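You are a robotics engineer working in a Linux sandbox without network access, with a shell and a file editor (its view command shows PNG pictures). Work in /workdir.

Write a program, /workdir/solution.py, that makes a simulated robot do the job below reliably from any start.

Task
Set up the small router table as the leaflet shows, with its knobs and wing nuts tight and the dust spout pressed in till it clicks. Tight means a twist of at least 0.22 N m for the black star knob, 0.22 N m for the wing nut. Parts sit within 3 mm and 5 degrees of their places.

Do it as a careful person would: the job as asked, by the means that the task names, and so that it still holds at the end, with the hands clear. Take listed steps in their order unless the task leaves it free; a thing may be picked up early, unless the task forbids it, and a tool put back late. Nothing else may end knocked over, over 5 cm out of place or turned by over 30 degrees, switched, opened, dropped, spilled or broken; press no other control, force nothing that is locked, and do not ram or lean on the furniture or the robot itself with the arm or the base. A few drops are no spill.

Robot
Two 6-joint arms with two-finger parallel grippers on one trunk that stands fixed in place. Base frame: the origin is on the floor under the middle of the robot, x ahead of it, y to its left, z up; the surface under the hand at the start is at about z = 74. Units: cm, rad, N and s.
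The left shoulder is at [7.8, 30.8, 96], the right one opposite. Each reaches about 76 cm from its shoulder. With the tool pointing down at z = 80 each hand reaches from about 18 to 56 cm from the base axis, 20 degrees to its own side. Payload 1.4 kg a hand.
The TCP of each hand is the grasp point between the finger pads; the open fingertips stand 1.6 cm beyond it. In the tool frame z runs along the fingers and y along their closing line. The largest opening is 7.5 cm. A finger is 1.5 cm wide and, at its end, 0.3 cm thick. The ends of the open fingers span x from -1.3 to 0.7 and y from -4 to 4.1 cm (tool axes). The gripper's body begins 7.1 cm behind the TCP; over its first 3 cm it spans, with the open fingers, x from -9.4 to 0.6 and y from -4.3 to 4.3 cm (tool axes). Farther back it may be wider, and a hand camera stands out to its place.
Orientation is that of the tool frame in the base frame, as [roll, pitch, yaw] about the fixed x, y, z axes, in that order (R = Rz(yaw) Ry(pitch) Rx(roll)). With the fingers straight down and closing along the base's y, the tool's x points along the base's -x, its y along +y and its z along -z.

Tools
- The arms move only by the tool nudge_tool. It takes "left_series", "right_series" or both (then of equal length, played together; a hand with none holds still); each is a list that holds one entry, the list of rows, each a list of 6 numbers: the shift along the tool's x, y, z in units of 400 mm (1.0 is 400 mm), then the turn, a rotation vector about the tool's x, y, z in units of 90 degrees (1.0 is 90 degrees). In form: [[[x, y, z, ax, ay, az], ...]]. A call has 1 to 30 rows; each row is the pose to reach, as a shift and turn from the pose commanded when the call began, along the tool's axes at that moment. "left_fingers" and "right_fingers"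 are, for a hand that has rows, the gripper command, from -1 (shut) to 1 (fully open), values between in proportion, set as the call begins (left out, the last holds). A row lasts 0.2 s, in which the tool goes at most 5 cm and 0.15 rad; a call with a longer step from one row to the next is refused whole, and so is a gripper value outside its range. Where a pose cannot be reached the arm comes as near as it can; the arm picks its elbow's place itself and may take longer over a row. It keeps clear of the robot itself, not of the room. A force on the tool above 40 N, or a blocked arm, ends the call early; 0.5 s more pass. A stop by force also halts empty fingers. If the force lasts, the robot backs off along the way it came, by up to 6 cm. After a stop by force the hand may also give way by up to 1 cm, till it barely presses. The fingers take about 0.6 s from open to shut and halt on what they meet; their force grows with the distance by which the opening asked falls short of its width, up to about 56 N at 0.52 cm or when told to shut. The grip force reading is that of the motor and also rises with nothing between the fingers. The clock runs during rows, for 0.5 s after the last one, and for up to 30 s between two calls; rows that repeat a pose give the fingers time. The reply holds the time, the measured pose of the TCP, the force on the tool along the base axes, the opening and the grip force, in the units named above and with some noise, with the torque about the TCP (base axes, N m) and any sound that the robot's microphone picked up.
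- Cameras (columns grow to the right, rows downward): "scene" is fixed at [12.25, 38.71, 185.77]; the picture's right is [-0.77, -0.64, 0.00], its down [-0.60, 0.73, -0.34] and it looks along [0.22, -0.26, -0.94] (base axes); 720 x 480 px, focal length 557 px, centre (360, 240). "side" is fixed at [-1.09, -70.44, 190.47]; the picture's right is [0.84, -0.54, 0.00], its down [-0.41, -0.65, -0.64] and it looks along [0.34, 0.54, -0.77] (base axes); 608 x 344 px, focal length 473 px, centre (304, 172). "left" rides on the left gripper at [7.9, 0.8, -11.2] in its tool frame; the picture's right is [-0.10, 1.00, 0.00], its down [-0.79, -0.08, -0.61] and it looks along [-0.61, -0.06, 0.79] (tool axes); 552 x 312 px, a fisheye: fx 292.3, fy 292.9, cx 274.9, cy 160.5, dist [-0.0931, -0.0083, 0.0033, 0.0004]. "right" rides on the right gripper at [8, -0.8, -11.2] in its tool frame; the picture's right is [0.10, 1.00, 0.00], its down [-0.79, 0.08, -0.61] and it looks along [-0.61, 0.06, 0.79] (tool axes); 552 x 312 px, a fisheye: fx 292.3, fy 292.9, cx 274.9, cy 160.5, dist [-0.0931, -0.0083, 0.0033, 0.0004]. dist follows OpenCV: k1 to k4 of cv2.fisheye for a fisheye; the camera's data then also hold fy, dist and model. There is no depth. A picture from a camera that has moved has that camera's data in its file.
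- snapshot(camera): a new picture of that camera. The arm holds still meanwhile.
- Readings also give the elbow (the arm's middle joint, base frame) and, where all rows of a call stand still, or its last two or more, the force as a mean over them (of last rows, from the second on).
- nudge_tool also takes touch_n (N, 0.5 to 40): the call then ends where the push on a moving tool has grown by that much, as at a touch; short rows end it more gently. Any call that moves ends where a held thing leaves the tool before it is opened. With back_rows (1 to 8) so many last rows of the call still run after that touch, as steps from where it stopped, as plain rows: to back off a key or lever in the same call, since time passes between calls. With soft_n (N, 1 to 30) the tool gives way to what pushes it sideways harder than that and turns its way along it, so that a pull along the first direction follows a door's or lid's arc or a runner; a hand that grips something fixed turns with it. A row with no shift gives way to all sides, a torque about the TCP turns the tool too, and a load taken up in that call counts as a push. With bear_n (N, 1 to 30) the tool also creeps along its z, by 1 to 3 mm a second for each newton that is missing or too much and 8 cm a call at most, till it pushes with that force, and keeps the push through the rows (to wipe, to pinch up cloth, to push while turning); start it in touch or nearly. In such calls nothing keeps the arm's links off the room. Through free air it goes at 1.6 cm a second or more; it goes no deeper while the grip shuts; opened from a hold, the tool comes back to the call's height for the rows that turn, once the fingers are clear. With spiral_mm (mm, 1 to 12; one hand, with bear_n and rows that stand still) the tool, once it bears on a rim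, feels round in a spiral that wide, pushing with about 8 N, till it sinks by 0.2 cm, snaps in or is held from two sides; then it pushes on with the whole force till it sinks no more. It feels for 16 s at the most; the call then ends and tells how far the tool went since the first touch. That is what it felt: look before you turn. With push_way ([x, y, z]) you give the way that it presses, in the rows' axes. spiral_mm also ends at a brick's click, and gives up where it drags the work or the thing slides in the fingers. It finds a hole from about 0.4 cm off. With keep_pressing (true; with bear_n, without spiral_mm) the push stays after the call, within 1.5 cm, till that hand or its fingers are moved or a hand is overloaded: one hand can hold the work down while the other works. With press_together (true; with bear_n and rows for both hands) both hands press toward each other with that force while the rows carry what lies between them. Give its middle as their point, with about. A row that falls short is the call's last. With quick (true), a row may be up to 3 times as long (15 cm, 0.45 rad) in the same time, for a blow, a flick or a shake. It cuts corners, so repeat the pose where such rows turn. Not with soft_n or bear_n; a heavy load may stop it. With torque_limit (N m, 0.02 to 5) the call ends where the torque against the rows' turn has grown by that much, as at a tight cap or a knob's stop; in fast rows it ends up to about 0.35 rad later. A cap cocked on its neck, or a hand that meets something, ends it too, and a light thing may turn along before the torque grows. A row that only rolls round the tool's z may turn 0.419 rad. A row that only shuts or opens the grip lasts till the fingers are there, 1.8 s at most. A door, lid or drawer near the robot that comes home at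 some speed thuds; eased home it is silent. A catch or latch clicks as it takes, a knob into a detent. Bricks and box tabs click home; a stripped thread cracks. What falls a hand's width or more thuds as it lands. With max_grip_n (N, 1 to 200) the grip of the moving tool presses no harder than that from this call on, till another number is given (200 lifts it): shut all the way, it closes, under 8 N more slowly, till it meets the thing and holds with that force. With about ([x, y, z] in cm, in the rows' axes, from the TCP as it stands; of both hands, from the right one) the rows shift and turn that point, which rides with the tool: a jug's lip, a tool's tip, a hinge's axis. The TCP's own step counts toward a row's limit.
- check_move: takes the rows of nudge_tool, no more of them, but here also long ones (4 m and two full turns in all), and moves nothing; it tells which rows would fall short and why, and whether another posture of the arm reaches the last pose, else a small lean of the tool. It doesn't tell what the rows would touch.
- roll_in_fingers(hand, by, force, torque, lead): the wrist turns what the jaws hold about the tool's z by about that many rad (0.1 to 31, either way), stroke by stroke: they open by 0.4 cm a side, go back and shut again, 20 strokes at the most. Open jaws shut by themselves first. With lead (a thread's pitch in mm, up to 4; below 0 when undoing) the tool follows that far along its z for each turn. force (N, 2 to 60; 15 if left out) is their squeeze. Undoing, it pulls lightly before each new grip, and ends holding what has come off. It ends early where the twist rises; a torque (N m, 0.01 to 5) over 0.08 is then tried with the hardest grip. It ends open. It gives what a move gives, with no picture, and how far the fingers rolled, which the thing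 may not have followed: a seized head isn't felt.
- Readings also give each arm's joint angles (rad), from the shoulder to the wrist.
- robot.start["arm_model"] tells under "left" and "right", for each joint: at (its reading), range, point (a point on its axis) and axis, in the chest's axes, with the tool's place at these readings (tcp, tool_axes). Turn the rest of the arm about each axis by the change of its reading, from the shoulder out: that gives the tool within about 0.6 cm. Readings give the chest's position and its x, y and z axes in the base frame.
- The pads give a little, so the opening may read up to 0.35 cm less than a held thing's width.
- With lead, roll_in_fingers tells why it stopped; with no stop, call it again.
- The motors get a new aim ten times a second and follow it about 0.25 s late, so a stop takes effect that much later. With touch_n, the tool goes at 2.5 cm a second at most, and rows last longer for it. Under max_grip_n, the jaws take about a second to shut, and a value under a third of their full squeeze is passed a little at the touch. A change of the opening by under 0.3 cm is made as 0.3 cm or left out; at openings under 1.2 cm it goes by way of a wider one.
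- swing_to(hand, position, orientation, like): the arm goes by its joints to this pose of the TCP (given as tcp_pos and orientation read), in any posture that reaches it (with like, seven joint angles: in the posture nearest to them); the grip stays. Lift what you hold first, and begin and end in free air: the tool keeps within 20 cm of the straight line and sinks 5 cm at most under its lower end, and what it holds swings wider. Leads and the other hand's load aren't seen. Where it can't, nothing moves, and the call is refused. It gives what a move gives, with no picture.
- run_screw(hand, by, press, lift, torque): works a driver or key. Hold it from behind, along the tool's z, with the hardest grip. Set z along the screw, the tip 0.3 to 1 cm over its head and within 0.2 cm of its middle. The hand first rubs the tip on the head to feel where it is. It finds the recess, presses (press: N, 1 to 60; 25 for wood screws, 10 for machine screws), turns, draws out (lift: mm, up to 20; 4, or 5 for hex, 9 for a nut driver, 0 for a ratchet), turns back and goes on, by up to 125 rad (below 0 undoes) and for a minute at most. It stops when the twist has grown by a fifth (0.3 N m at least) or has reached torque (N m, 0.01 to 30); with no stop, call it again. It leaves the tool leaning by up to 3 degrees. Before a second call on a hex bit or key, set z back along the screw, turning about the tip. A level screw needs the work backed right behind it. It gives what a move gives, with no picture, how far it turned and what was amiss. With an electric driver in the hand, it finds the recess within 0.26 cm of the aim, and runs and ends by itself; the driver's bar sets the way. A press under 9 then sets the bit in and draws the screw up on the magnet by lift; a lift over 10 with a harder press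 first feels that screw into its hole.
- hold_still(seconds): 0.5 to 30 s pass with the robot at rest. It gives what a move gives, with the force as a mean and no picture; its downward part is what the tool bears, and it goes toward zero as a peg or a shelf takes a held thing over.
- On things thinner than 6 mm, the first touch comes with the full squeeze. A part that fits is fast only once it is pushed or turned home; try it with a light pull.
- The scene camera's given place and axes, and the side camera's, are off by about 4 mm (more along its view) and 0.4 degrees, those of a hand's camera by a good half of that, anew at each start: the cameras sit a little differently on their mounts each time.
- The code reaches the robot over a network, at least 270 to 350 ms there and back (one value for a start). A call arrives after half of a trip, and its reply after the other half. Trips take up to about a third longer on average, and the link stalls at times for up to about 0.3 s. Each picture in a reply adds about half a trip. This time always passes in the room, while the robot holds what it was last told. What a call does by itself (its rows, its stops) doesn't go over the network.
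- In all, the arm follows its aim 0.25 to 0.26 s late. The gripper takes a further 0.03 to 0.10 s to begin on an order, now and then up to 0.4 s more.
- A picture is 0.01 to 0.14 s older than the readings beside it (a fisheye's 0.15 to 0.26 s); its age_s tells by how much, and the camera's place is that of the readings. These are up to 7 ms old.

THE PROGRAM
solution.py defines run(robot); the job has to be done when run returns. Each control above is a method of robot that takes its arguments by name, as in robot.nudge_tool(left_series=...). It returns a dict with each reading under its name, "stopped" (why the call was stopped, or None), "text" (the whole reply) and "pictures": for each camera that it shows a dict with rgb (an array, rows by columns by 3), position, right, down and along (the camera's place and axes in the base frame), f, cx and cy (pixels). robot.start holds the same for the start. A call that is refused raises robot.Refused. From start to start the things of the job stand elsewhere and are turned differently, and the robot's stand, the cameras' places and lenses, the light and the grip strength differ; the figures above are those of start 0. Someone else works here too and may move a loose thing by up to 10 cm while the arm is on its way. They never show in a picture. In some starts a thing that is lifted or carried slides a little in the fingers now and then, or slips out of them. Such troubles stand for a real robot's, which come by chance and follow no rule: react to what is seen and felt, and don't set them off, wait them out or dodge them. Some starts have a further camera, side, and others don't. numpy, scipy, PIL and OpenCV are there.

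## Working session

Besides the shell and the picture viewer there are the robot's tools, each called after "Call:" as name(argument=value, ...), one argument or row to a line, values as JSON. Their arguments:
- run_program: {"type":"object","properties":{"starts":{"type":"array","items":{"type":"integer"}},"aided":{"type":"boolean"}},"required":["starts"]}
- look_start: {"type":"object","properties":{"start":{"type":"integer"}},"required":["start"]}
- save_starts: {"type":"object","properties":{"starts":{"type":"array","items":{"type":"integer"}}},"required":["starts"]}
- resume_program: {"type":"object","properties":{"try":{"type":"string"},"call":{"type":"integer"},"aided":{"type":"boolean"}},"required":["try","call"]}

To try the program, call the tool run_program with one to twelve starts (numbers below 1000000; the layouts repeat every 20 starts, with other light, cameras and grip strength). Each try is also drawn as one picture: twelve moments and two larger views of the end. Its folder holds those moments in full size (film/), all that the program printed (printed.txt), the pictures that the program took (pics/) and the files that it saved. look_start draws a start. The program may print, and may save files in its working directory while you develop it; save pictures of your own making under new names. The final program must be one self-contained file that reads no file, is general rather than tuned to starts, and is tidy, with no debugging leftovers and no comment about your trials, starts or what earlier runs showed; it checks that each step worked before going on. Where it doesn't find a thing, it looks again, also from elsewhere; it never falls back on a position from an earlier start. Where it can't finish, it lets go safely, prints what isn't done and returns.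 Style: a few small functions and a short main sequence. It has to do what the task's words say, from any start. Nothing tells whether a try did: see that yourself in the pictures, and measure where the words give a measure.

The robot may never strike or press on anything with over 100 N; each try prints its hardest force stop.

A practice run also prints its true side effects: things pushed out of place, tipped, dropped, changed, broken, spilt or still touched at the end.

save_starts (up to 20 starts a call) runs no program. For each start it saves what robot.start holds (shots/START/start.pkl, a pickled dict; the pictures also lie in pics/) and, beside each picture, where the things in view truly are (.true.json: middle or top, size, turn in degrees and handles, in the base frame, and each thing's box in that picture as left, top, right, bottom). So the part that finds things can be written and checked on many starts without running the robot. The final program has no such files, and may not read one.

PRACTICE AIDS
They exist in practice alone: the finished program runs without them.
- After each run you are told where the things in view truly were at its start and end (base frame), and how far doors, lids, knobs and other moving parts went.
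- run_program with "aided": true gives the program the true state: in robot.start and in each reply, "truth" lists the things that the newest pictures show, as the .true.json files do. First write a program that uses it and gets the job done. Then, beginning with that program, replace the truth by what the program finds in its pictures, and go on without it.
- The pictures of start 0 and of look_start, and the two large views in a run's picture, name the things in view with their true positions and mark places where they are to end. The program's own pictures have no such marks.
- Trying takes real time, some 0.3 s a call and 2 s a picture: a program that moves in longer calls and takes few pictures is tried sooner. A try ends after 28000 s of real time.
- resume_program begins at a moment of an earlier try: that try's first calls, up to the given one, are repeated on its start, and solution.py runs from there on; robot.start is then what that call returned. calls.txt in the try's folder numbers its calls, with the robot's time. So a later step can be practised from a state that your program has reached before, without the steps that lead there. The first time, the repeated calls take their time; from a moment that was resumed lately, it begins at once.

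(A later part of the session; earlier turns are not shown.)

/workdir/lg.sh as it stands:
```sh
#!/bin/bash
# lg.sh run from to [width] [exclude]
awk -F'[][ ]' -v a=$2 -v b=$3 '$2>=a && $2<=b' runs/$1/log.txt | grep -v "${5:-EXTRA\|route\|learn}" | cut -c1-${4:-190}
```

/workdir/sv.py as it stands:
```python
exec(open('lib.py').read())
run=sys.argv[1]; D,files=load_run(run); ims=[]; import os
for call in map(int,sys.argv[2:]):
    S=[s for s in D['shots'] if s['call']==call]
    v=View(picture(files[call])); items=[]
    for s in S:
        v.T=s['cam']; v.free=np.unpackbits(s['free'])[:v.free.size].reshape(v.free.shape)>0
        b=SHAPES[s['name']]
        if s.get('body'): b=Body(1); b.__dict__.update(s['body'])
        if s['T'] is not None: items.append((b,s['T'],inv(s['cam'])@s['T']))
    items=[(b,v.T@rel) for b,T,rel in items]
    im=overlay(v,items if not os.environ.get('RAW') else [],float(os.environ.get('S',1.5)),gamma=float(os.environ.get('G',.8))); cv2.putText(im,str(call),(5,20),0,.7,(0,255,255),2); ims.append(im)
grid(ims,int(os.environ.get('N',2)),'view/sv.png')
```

View /workdir/view/sv.png

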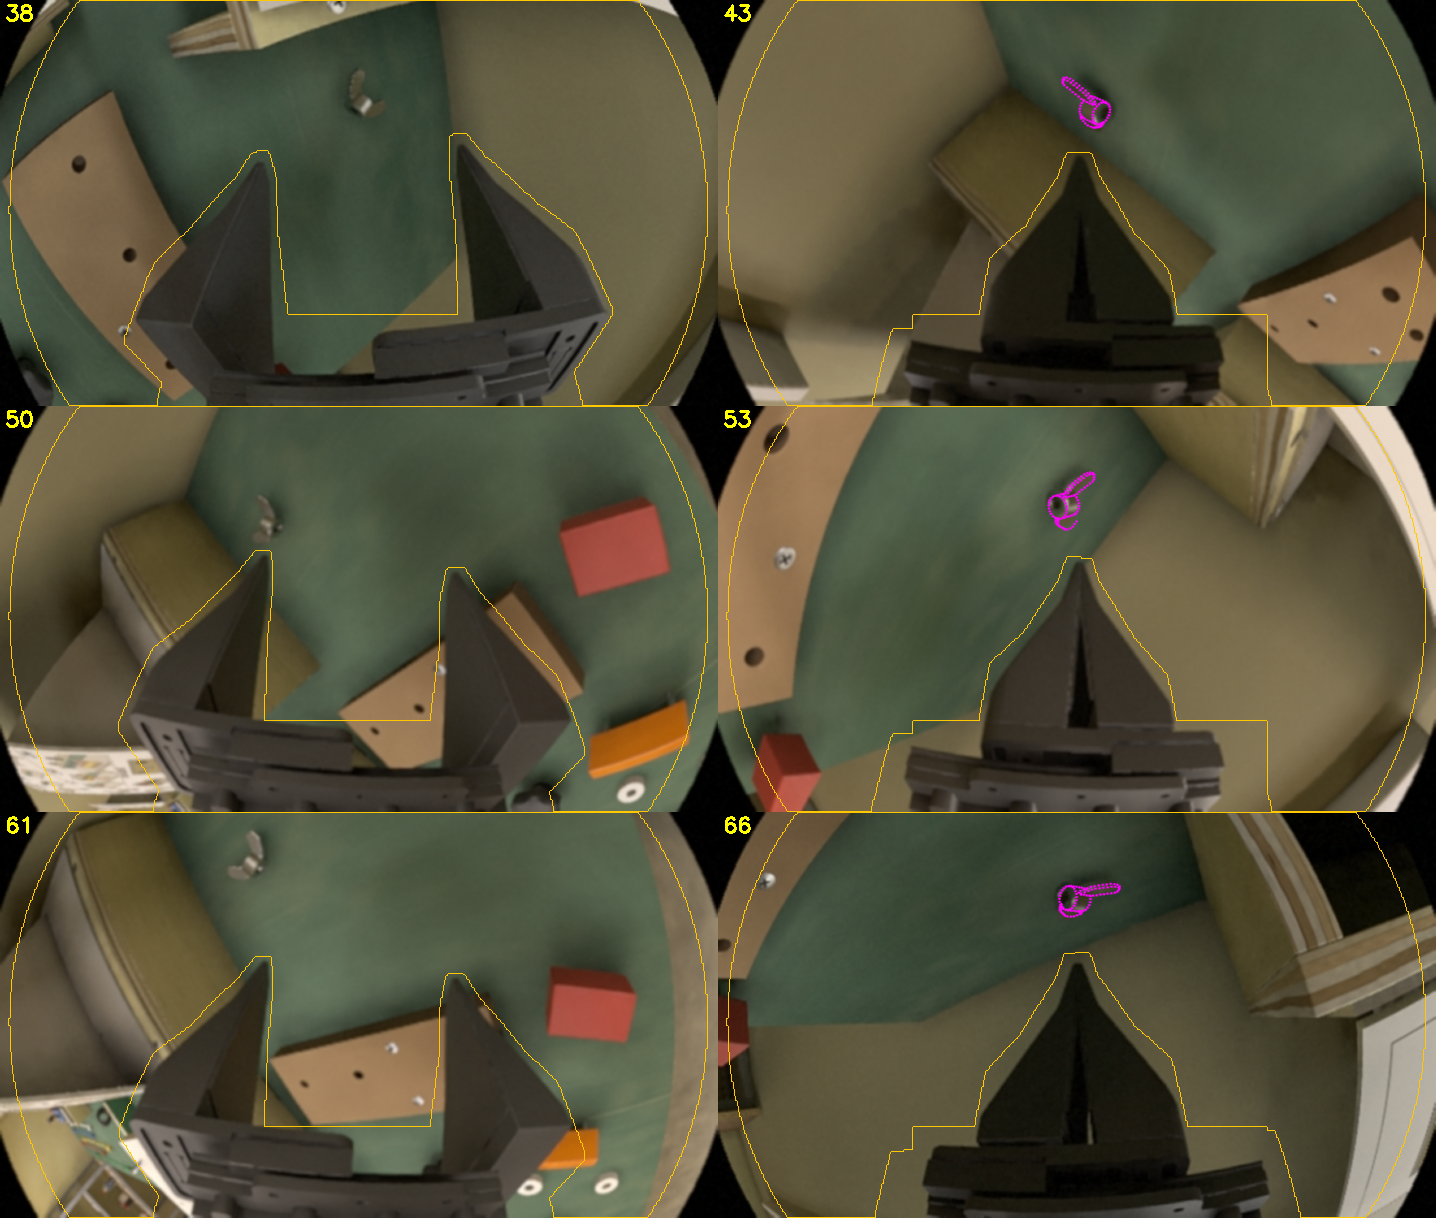

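```bash
cd /workdir && ./lg.sh 030_start8 40 100 180 'EXTRA|learn|route|examine|plan' | grep -v "follow right" | head -64; S=1.0 N=3 python3 sv.py 030_start8 $(grep "] part feath" runs/030_start8/log.txt | head -6 | sed 's/\[\([0-9]*\) .*/\1/')
```

```text
[41 181]    follow left 30 miss [ 0.61  0.77  2.45  3.46 -6.77  3.91]
[42 181]    noted featherboard [74.64 50.24 74.06] 0.36 [0.51 0.59] [-13.64  18.41  -5.38] tilt 9.6/0 yaw 74.4/-101.0
[42 181] plan featherboard NONE [74.64 50.24 74.06] take [inf inf] goal 0.8726367147845304 51
[42 181] drag featherboard left [-6.65  4.44  0.  ] cost 1.3 roll lean side [ 0.9   0.96 -0.5 ] [0.34 1.36 0.81 0.06 0.45 1.2 ]
[42 181] route left [69.4  50.81 79.62] len 87.0 gap [3.86 2.45] 2.5
[44 194]    follow left 30 miss [0.3  1.07 1.79 0.77 0.72 3.62]
[45 194] part featherboard share 0.53 moved [ 11.32 -11.86  14.91   5.1   -5.09  -1.94] truth [-2.82  6.02  9.58] tilt 6.2/0 yaw 72.1/-101.0
[45 194] learn left 7.6 [  0.     0.     9.61 -79.22 -73.91  -0.  ]
[46 199]    follow left 14 miss [-0.3   0.47  1.73  0.44 -3.47 -4.18]
[47 201]    follow left 4 miss [-3.11 -0.26 -3.72 -8.28 12.69  3.51]
[47 201] pressed [-3.11 -0.26 -3.72 -8.28 12.69  3.51] F [-3.6, -0.4, 4.2] M [0.01, 0.04, -0.05] w 0.0 lag [ -8.  60. -19.  25. -25. -19.]
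[48 206]    follow left 22 miss [ -3.88 -13.   -13.76 -32.02  27.44 -23.55]
[49 209]    follow left 7 miss [-0.45 -0.37 -2.27 -5.15  3.32 -3.51]
[49 209] examine featherboard [68.77 53.54 75.02]
[49 209] route left [62.78 54.45 83.71] len 54.0 gap [-0.67  3.7 ] 0.7
[50 215]    follow left 20 miss [-3.83 -1.49 -5.13 -7.2  16.39 -3.44]
[51 215]    noted featherboard [75.81 48.29 74.54] 0.3 [0.31 0.95] [ 1.15 -1.14 -0.57] tilt 0.5/0 yaw -101.1/-101.0
[51 215] dragged [-6.65  4.44  0.  ] [ 0.39 -0.81 -0.48]
[51 215] plan featherboard NONE [75.81 48.29 74.54] take [inf inf] goal 1.4222817428166183 51
[51 215] drag featherboard left [-5.54 -2.3   0.  ] cost 5.7 roll lean side [ 0.6   0.96 -0.5 ] [0.34 1.49 0.48 0.27 0.47 0.92]
[51 215] route left [70.56 49.9  80.6 ] len 42.0 gap [3.61 2.7 ] 2.7
[52 222]    follow left 16 miss [-2.8   0.78 -2.2  -6.33  7.64  8.28]
[53 222] part featherboard share 0.97 moved [ 0.03  2.09 -1.05 -0.03  0.22 -0.75] truth [ 1.2   0.95 -1.62] tilt 0.4/0 yaw -101.8/-101.0
[53 222] learn left 0.3 [ 0.    0.   -1.62 -5.06 -3.46 -0.  ]
[54 228]    follow left 20 miss [ 0.99  0.64  2.57 -2.89 -1.7   4.63]
[55 230]    follow left 4 miss [  6.03   2.64   0.77  19.56 -41.05  -2.99]
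[55 230] pressed [  6.03   2.64   0.77  19.56 -41.05  -2.99] F [2.7, 1.0, 6.0] M [-0.01, 0.0, 0.05] w 0.0 lag [-1. 52. 13. 90.  9.  2.]
[57 239]    follow left 38 miss [-3.17  0.86 -8.84  2.24 13.79 10.16]
[58 242]    follow left 6 miss [ 0.87  1.17  1.24  6.98 -6.24  1.55]
[58 242] examine featherboard [70.31 46.19 74.5 ]
[58 242] route left [61.21 47.07 89.06] len 65.0 gap [-0.5   3.55] 0.2
[59 248]    follow left 23 miss [ 0.12  0.07  1.09  1.88 -1.92  0.19]
[60 248]    noted featherboard [76.44 48.25 74.52] 0.79 [0.82 0.96] [ 2.38 -2.54 -0.79] tilt 0.3/0 yaw -102.2/-102.0
[60 248] dragged [-5.54 -2.3   0.  ] [ 0.58 -0.24  0.02]
[60 248] plan featherboard NONE [76.44 48.25 74.52] take [inf inf] goal 2.073607110691418 51
[60 248] drag featherboard left [-5.88 -1.17  0.  ] cost 5.3 roll lean side [ 0.9   1.02 -0.5 ] [0.34 1.4  0.74 0.03 0.49 1.19]
[60 248] route left [70.8  50.04 80.15] len 53.0 gap [4.   2.09] 2.2
[61 255]    follow left 19 miss [-2.4   0.14 -3.93 -2.28  5.39  0.86]
[62 255] part featherboard share 0.93 moved [-0.66  1.2  -0.96 -0.37  0.06 -1.06] truth [ 1.73 -1.3  -1.75] tilt 0.5/0 yaw -103.3/-102.0
[62 255] learn left 0.4 [ 0.    0.   -1.75 -7.25 -4.73  0.  ]
[63 260]    follow left 15 miss [-0.62 -0.8   2.99  0.59 -2.91  0.9 ]
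[64 261]    follow left 4 miss [-1.98  1.95  1.72 -2.44  7.11  4.18]
[64 261] pressed [-1.98  1.95  1.72 -2.44  7.11  4.18] F [-6.9, -2.9, 5.9] M [0.01, -0.01, 0.07] w 0.0 lag [  3.  69. -15.  69.  12.   6.]
[66 269]    follow left 29 miss [-2.32 -2.01 -7.58  6.14 15.3  -6.72]
[67 272]    follow left 6 miss [-0.27 -0.18 -2.67 -0.36  6.57  0.59]
[67 272] examine featherboard [70.51 47.19 74.47]
[67 272] route left [61.45 47.97 89.  ] len 54.0 gap [-0.62  3.64] 0.2
[68 278]    follow left 20 miss [-1.26  0.46  0.2  -2.02 -0.58  1.9 ]
[69 278]    noted featherboard [74.99 47.97 74.5 ] 0.46 [0.47 0.94] [ 2.92 -1.33 -1.  ] tilt 0.4/0 yaw -101.6/-102.0
[69 278] dragged [-5.88 -1.17  0.  ] [-1.4  -0.4   0.03]
[69 278] plan featherboard NONE [74.99 47.97 74.5 ] take [inf inf] goal 2.395716670277557 51
[69 278] drag featherboard left [-3.92 -0.78  0.  ] cost 4.3 roll lean side [ 1.2   0.96 -0.75] [0.39 1.43 0.65 0.29 0.69 1.77]
[69 278] route left [69.7  50.92 80.15] len 37.0 gap [4.   3.07] 3.2
[70 283]    follow left 14 miss [-0.71 -0.1  -1.22 -1.11  4.52 -0.67]
[71 283] part featherboard share 0.92 moved [-1.45  0.48 -0.28  0.02 -0.1  -0.2 ] truth [ 1.46 -0.85 -1.28] tilt 0.5/0 yaw -101.8/-102.0
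[71 283] learn left 0.2 [ 0.    0.   -1.28 -1.97 -7.96 -0.  ]
[72 287]    follow left 11 miss [-0.58  0.1   0.92 -2.28  2.53 -1.16]
[73 289]    follow left 4 miss [-0.26  2.42  1.94  0.21 -0.13  3.98]
[73 289] pressed [-0.26  2.42  1.94  0.21 -0.13  3.98] F [-7.6, -2.7, 6.0] M [-0.02, 0.03, -0.03] w 0.0 lag [ -3.  61.  -4.  19. -35.  -8.]
[74 294]    follow left 23 miss [  3.35   0.51   3.03  12.36 -17.    -3.94]
[75 296]    follow left 4 miss [ 0.61  0.1   0.16  1.95 -5.33 -1.77]
[75 296] examine featherboard [70.94 47.23 74.5 ]
[75 296] route left [61.84 48.02 89.01] len 54.0 gap [-0.27  3.31] 0.5
[76 302]    follow left 20 miss [ 0.36 -0.24 -0.21 -3.34  0.96 -5.19]
```

View /workdir/view/sv.png

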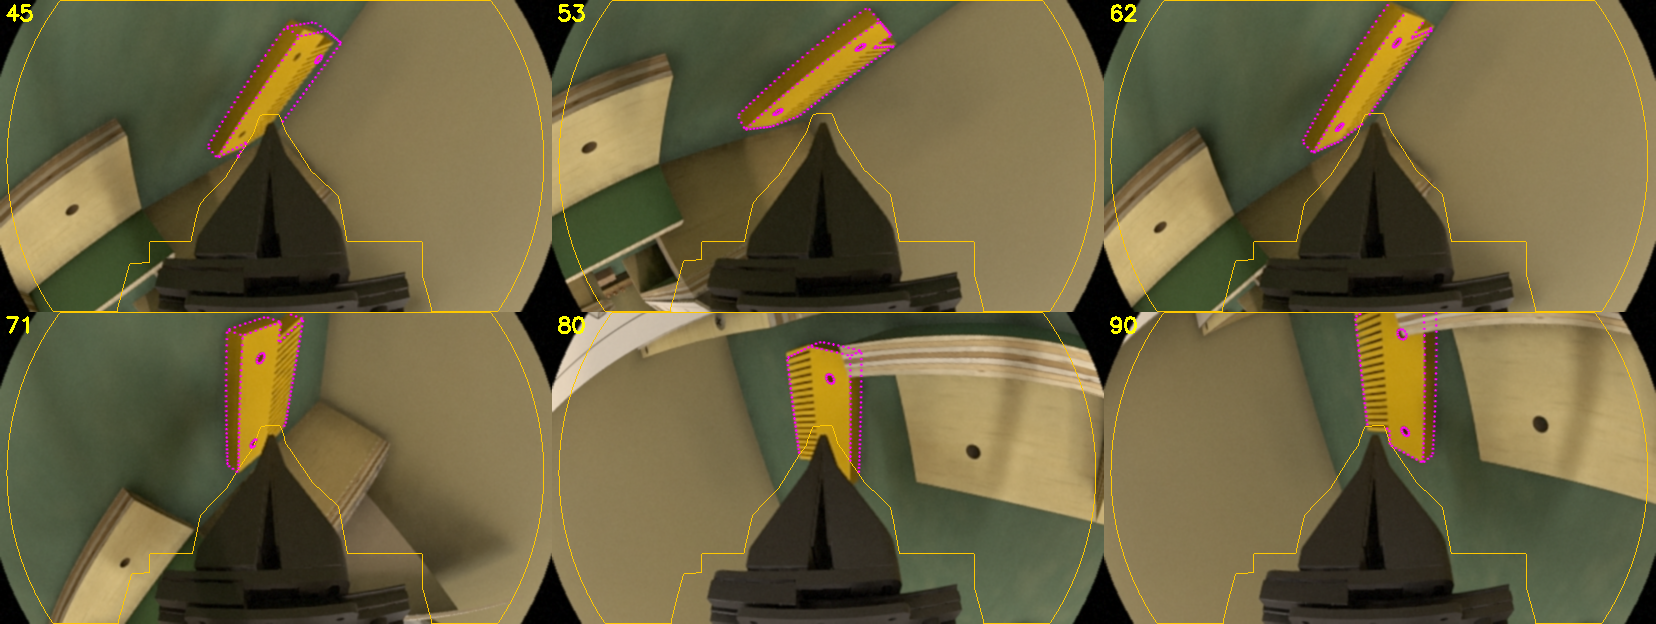

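```bash
cd /workdir && ls && wc -l src/*.py && cat src/j_hand.py
```

```text
ba.py
bench.py
body.py
build.py
cam.py
cams6.pkl
colours.pkl
dev_arm.py
dev_head.py
devlib.py
dry.pkl
dry.py
e1.py
e2.py
e3.py
e4.py
e5.py
e6.py
ed.py
kin.py
lg.sh
lib.py
main.py
main_s.py
map.py
models_dev.py
order.py
pics
plot.py
runs
shots
solution.py
src
src_025
src_028
src_old
start0
sv.py
svc.py
t1.py
t10.py
t11.py
t12.py
t13.py
t14.py
t15.py
t16.py
t17.py
t18.py
t19.py
t2.py
t20.py
t21.py
t22.py
t23.py
t24.py
t25.py
t26.py
t27.py
t28.py
t29.py
t3.py
t30.py
t31.py
t32.py
t33.py
t34.py
t35.py
t36.py
t37.py
t38.py
t39.py
t4.py
t40.py
t41.py
t42.py
t43.py
t44.py
t5.py
t6.py
t7.py
t8.py
t9.py
tablefits.pkl
tablefits2.pkl
v1.py
v2.py
v3.py
v4.py
v5.py
view
views6.pkl
   90 src/a_geo.py
  139 src/b_body.py
  137 src/c_cam.py
   52 src/d_kin.py
  176 src/e_arm.py
  121 src/f_kinds.py
   95 src/g_find.py
  168 src/h_plan.py
  195 src/i_see.py
  239 src/j_hand.py
  259 src/k_job.py
 1671 total


# ---------------------------------------------------------------- moving things about

def approach(shop, arm, part, G, width):
    """Puts the open fingers round a part for grasp G, looking at it on the way."""
    travel(shop, arm, hands_at(part, part.T, G) @ shift(z=-4), width + LEAD)
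    for back in (4, 2.2):
        arm.arrive(hands_at(part, part.T, G) @ shift(z=-back), 1)
        sight_part(shop, arm, part)
    arm.press(shift(z=-.1) @ hands_at(part, part.T, G), speed=1)
    arm.arrive(hands_at(part, part.T, G), .4)


def back_off(arm, opening):
    arm.grip(opening)
    arm.line(arm.hand() @ shift(z=-4), 1.5)


def seize(shop, arm, part, G, width):
    approach(shop, arm, part, G, width)
    arm.grip(0)
    log('grip', part.name, arm.width, rd(arm))  #dev
    if abs(arm.width - width) > .55:
        back_off(arm, width + LEAD)
        raise Trouble(f'the fingers missed the {part.name}')
    aimed = between(np.eye(4), inv(arm.hand()) @ part.T @ G)
    part.origin = part.T
    part.gripped = part.T = shift(aimed[0], 0, aimed[2]) @ turn(Y, aimed[4]) @ inv(G)
    shop.things.remove(part)
    arm.held = part


def pick(shop, arm, part, G, width):
    seize(shop, arm, part, G, width)
    arm.line(shift(z=2) @ arm.hand() @ shift(z=-1), 1.5)
    sight_held(arm, arm.look())


def release(shop, arm):
    part, opening = arm.held, arm.width + 1.3
    part.T, arm.held = arm.hand() @ part.T, None
    shop.things.append(part)
    back_off(arm, opening)


def put(shop, arm, T):
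    """Sets the held part down on the bench."""
    part = arm.held
    travel(shop, arm, shift(z=2) @ T @ inv(part.T) @ shift(z=-1))
    with suppress(Trouble):
        sight_held(arm, arm.look())
    arm.line(shift(z=.6) @ T @ inv(part.T), 1.5)
    arm.press(shift(z=-.15) @ T @ inv(part.T))
    release(shop, arm)
    part.T = level(part.T, T)


def rolled(part, steps):
    """So much of these steps as goes across a lying round part: it rolls, and only half as far."""
    across = np.cross(part.T[:3, 2], Z) * (len(part.kind.spins) > 6)
    return (steps @ across)[..., None] * across


def handhold(part, step):
    """A point on top of the part's bulk; on a long part, near the end that leads in this step."""
    bulk, rolls = max(part.body.corners, key=lambda corners: ConvexHull(corners).volume), rolled(part, step)
    ahead = np.arange(17)[:, None, None] * unit(step - rolls)
    columns = at(part.T, bulk.mean(0)) - rolls / 4 + ahead + np.arange(5, -1, -.05)[:, None] * Z
    hits = part.gaps(columns) < 0
    column = max(hits.any(1).argmin() - 3, 0)
    return columns[column, hits[column].argmax()]


def best_drag(shop, arm, part):
    """A step along the bench that makes the part easier to take: its cost, the step, and the hand's pose from its fingertips."""
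    things, outline = shop.others(part), at(part.T, part.body.edges[::5, :3])
    steps = at(turn(Z, np.arange(32) * pi / 16), np.outer([1.3, 2.6, *range(4, 23, 2)], X))
    room = np.minimum(gaps_to(things, outline + steps[:, :, None], 0, 1), inside(shop.bench, outline + steps[:, :, None])).min(2)
    steps = steps[(np.minimum.accumulate(room, 1) > min(.5, gaps_to(things, outline).min())) & (norm(rolled(part, steps), axis=2) < 2.7)]
    gains = steps - rolled(part, steps) / 2
    costs = grasp_costs(arm, part, shift(*gains.T) @ part.T, things, grasps(part))[0].min((1, 2)).clip(0, 5)
    costs += .3 * (arm.distance(part.middle() + gains) - 46).clip(0) + .05 * norm(steps, axis=1)
    rolls, leans, sides = combinations(np.arange(-6, 7) * .3, np.arange(-1, 22) * .06, np.arange(-3, 4) * .25)
    tools = turn(Z, arm.bearing(part.middle()) + sides) @ turn(Y, -leans) @ DOWN @ turn(Z, rolls)
    tools = tools @ shift(.55 * np.tanh(5 * tools[:, 2, 0]), 0, -1.5)  # the tips' lower corner bears
    for step in steps[costs.argsort()[:60]]:
        step = step * min(1, 8 / norm(step))
        hands = shift(*(handhold(part, step) + np.array([0 * step, step / 2, step, step + 2 * Z])).T)[:, None] @ tools
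        q = arm.solve(np.concatenate([hands, shift(z=1) @ hands[:1] @ shift(z=-4)]))
        gap, bench = clearances(arm, q, gripper_balls(0), things, 1)
        cost = (strain(q) + np.where((gap < 0) | (bench < .1), np.inf, (1 - gap) ** 2)).sum(0)
        cost += leans ** 2 + sides ** 2 + .1 * rolls ** 2 + arm.dislike(q[0])
        if np.isfinite(cost.min()):
            log('drag', part.name, arm.name, step, 'cost', cost.min().round(1), 'roll lean side', np.array([rolls, leans, sides])[:, cost.argmin()], q[0, cost.argmin()])  #dev
            return cost.min(), step, tools[cost.argmin()]
    return np.inf, None, None


def drag(shop, part):
    """Draws a part along the bench, with the fingertips pressed on it."""
    plans = [(*best_drag(shop, arm, part), arm) for arm in shop.arms if arm.distance(part.middle()) < 80]
    if all(plan[0] == np.inf for plan in plans):
        raise Trouble(f'the {part.name} is out of reach')
    _, step, tool, arm = min(plans, key=lambda plan: plan[0])
    travel(shop, arm, shift(*(handhold(part, step) + Z)) @ tool @ shift(z=-4), .01)
    arm.arrive(shift(*(handhold(part, step) + Z)) @ tool @ shift(z=-4), 1)
    sight_part(shop, arm, part)
    start, before = shift(*handhold(part, step)) @ tool, part.middle()
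    arm.line(shift(z=.6) @ start, 1)
    arm.press(start, -3 * Z)
    posture = arm.q
    log('pressed', between(start, arm.hand()) * [10, 10, 10, 1e3, 1e3, 1e3], rd(arm))  #dev
    arm.press(shift(*step) @ start, -3 * Z, .8)
    arm.line(shift(*(step + 2 * Z)) @ start, 1)
    part.T = shift(*step - rolled(part, step) / 2) @ part.T
    part = examine(shop, part)
    log('dragged', step, part and part.middle() - before)  #dev
    if part and (part.middle() - before) @ step < .25 * step @ step:
        arm.spurned.append(posture)
    return part


def carry(shop, part, goal, keep_off=()):
    """Takes the part toward the goal, and leaves it in the left hand once it is held fit to go there. Gives the goal as
    the part is turned. Without a goal, the part goes to a free spot."""
    name = part.name
    for _ in range(15):
        leg = first_leg(shop, part, goal, keep_off)
        if leg is None:
            part = free(shop, part, goal)
        else:
            arm, G, width, target, last = leg
            pick(shop, arm, part, G, width)
            if last:
                return target
            put(shop, arm, target)
            part = examine(shop, part)
        if part is None:
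            raise Trouble(f'the {name} is lost from sight')
        if leg and goal is None:
            return None
    raise Trouble(f'the {name} did not get where it should')


def free(shop, part, goal):
    """For a part with no way to its goal: moves a neighbour that is in the way, or else drags the part. Gives the part as
    it is seen then."""
    near = sorted(set(shop.loose()) - {part}, key=lambda thing: part.gaps(thing.middle(), 20))[:3 * (goal is not None)]
    for count, neighbour in enumerate(near, 1):
        leg = first_leg(shop, part, goal, ignored=near[:count])
        if leg:
            stow(shop, neighbour, [Thing(part.name, shift(x, y) @ T) for T in (part.T, leg[3]) for x, y in ring(4, n=6)])
            return examine(shop, part)
    return drag(shop, part)


def stow(shop, part, keep_off):
    part = examine(shop, part)
    if part:
        carry(shop, part, None, keep_off)


def hauled(T, studs, steps):
    """The poses that the table goes through as these studs are drawn by these steps; it trails behind."""
    poses = [T @ shift(*0 * studs.T)]
    for _ in range(6):
        arms = (poses[-1][:, :3, :3] @ studs[..., None])[..., 0] * [1, 1, 0]
        angles, pivots = np.cross(arms, steps / 6)[:, 2] / (16 ** 2 + (arms ** 2).sum(1)), poses[-1][:, :3, 3] + arms
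        poses.append(shift(*(pivots + steps / 6).T) @ turn(Z, angles) @ shift(*-pivots.T) @ poses[-1])
    return np.stack(poses, 1)


def best_haul(shop):
    """How to draw the table so that the next places come within the left arm's reach: the stud, its step, the table's
    poses and the parts in the way. None if there is no need, or no way."""
    arm, table, names = shop.arms[0], shop.table, [name for name, _ in shop.steps]
    reach = np.array([dict(fence=56, guard=56, block=56).get(name, 49) for name in names])
    fence_first = 'fence' in names and all(first_leg(shop, fence, table.T @ FENCE) for fence in shop.named('fence'))
    places, soon = [place[:3, 3] for _, place in shop.steps], 1 if fence_first else 4
    if 'riser' not in names or (arm.distance(at(table.T, places)) < reach)[:soon].all():
        return None
    studs = STUDS[[True, True, names.count('washer') > 1, 'washer' in names]]
    k, ways, lengths = combinations(np.arange(len(studs)), np.arange(36) * pi / 18, np.arange(0, 19, 2))
    studs, steps = studs[k], lengths[:, None] * turn(Z, ways)[:, :3, 0]
    poses = hauled(table.T, studs, steps)
    rim, beyond = at(poses, table.body.edges[:216:4, :3] - 7.6 * Z), (arm.distance(at(poses[:, -1], places)) - reach + 2).clip(0)
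    cost = lengths / 4 + 3 * beyond[:, :soon].sum(1) + .5 * beyond.sum(1) + (arm.distance(at(table.T, studs)) - 52).clip(0)
    cost += (1 - inside(shop.bench, rim[:, -1]).min(1)).clip(0) ** 3 / 4 + 20 * poses[:, -1, 0, 0] ** 2
    blocking = {}
    for thing in shop.others(table):
        gaps = thing.gaps(rim).min(2)
        blocking[thing] = gaps.min(1) < np.minimum(2, gaps[:, 0] - .1)
        cost += blocking[thing] * (5 if thing in shop.loose() and thing.name != 'fence' else 999)
    best = cost.argmin()
    log('haul', studs[best], steps[best], 'cost', cost[best].round(1), 'far', beyond[best].round(), 'yaw', np.degrees(between(table.T, poses[best, -1])[5]).round(), 'edge', inside(shop.bench, rim[best, -1]).min().round(1), [t.name for t in blocking if blocking[t][best]])  #dev
    if lengths[best]:
        return studs[best], steps[best], poses[best], [thing for thing in shop.loose() if blocking[thing][best]]


def haul(shop, stud, step):
    """Draws the table by a stud."""
    arm, handle = shop.arms[0], Thing('stud', shift(*at(shop.table.T, stud)))
    choice = grasps(handle)
    bare = shop.table.without(lambda corners: norm(corners.mean(0)[:2] - stud[:2]) < .1)
    costs = grasp_costs(arm, handle, handle.T[None], shop.others(shop.table) + [bare], choice)[1, 0]
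    ends = shift(*step) @ handle.T @ handle.kind.spins[:, None] @ choice[0]
    costs += strain(arm.solve(ends))
    if np.isinf(costs.min()):
        raise Trouble('the table cannot be taken hold of')
    spin, g = np.unravel_index(costs.argmin(), costs.shape)
    G = handle.kind.spins[spin] @ choice[0][g]
    travel(shop, arm, hands_at(handle, handle.T, G) @ shift(z=-4), 2.8)
    if sight_table(shop, arm, arm.look(), .3) is None:
        raise Trouble('the table is not where it was')
    start = hands_at(handle, shift(*at(shop.table.T, stud)), G)
    arm.line(start, 1)
    arm.grip(0)
    log('stud', arm.width)  #dev
    arm.press(shift(*step) @ start, 7 * unit(step), 1)
    log('hauled', between(shift(*step) @ start, arm.hand()) * [10, 10, 10, 1e3, 1e3, 1e3], rd(arm))  #dev
    arm.relax()
    shop.table.T = hauled(shop.table.T, stud[None], between(start, arm.hand())[None, :3] * [1, 1, 0])[0, -1]
    back_off(arm, 2.8)


def bring_table(shop):
    """Draws the table nearer if need be, after clearing its way."""
    for _ in range(6):
        plan = best_haul(shop)
        if plan is None:
            return
        stud, step, poses, blocking = plan
        if blocking:
            stow(shop, blocking[0], [Thing('table', T @ shift(x, y)) for T in poses[2::2] for x, y in ring(2, n=4)])
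            continue
        haul(shop, stud, step)
        if not look_at_table(shop, shop.arms[0], 1):
            raise Trouble('the table is not where it should be')
```

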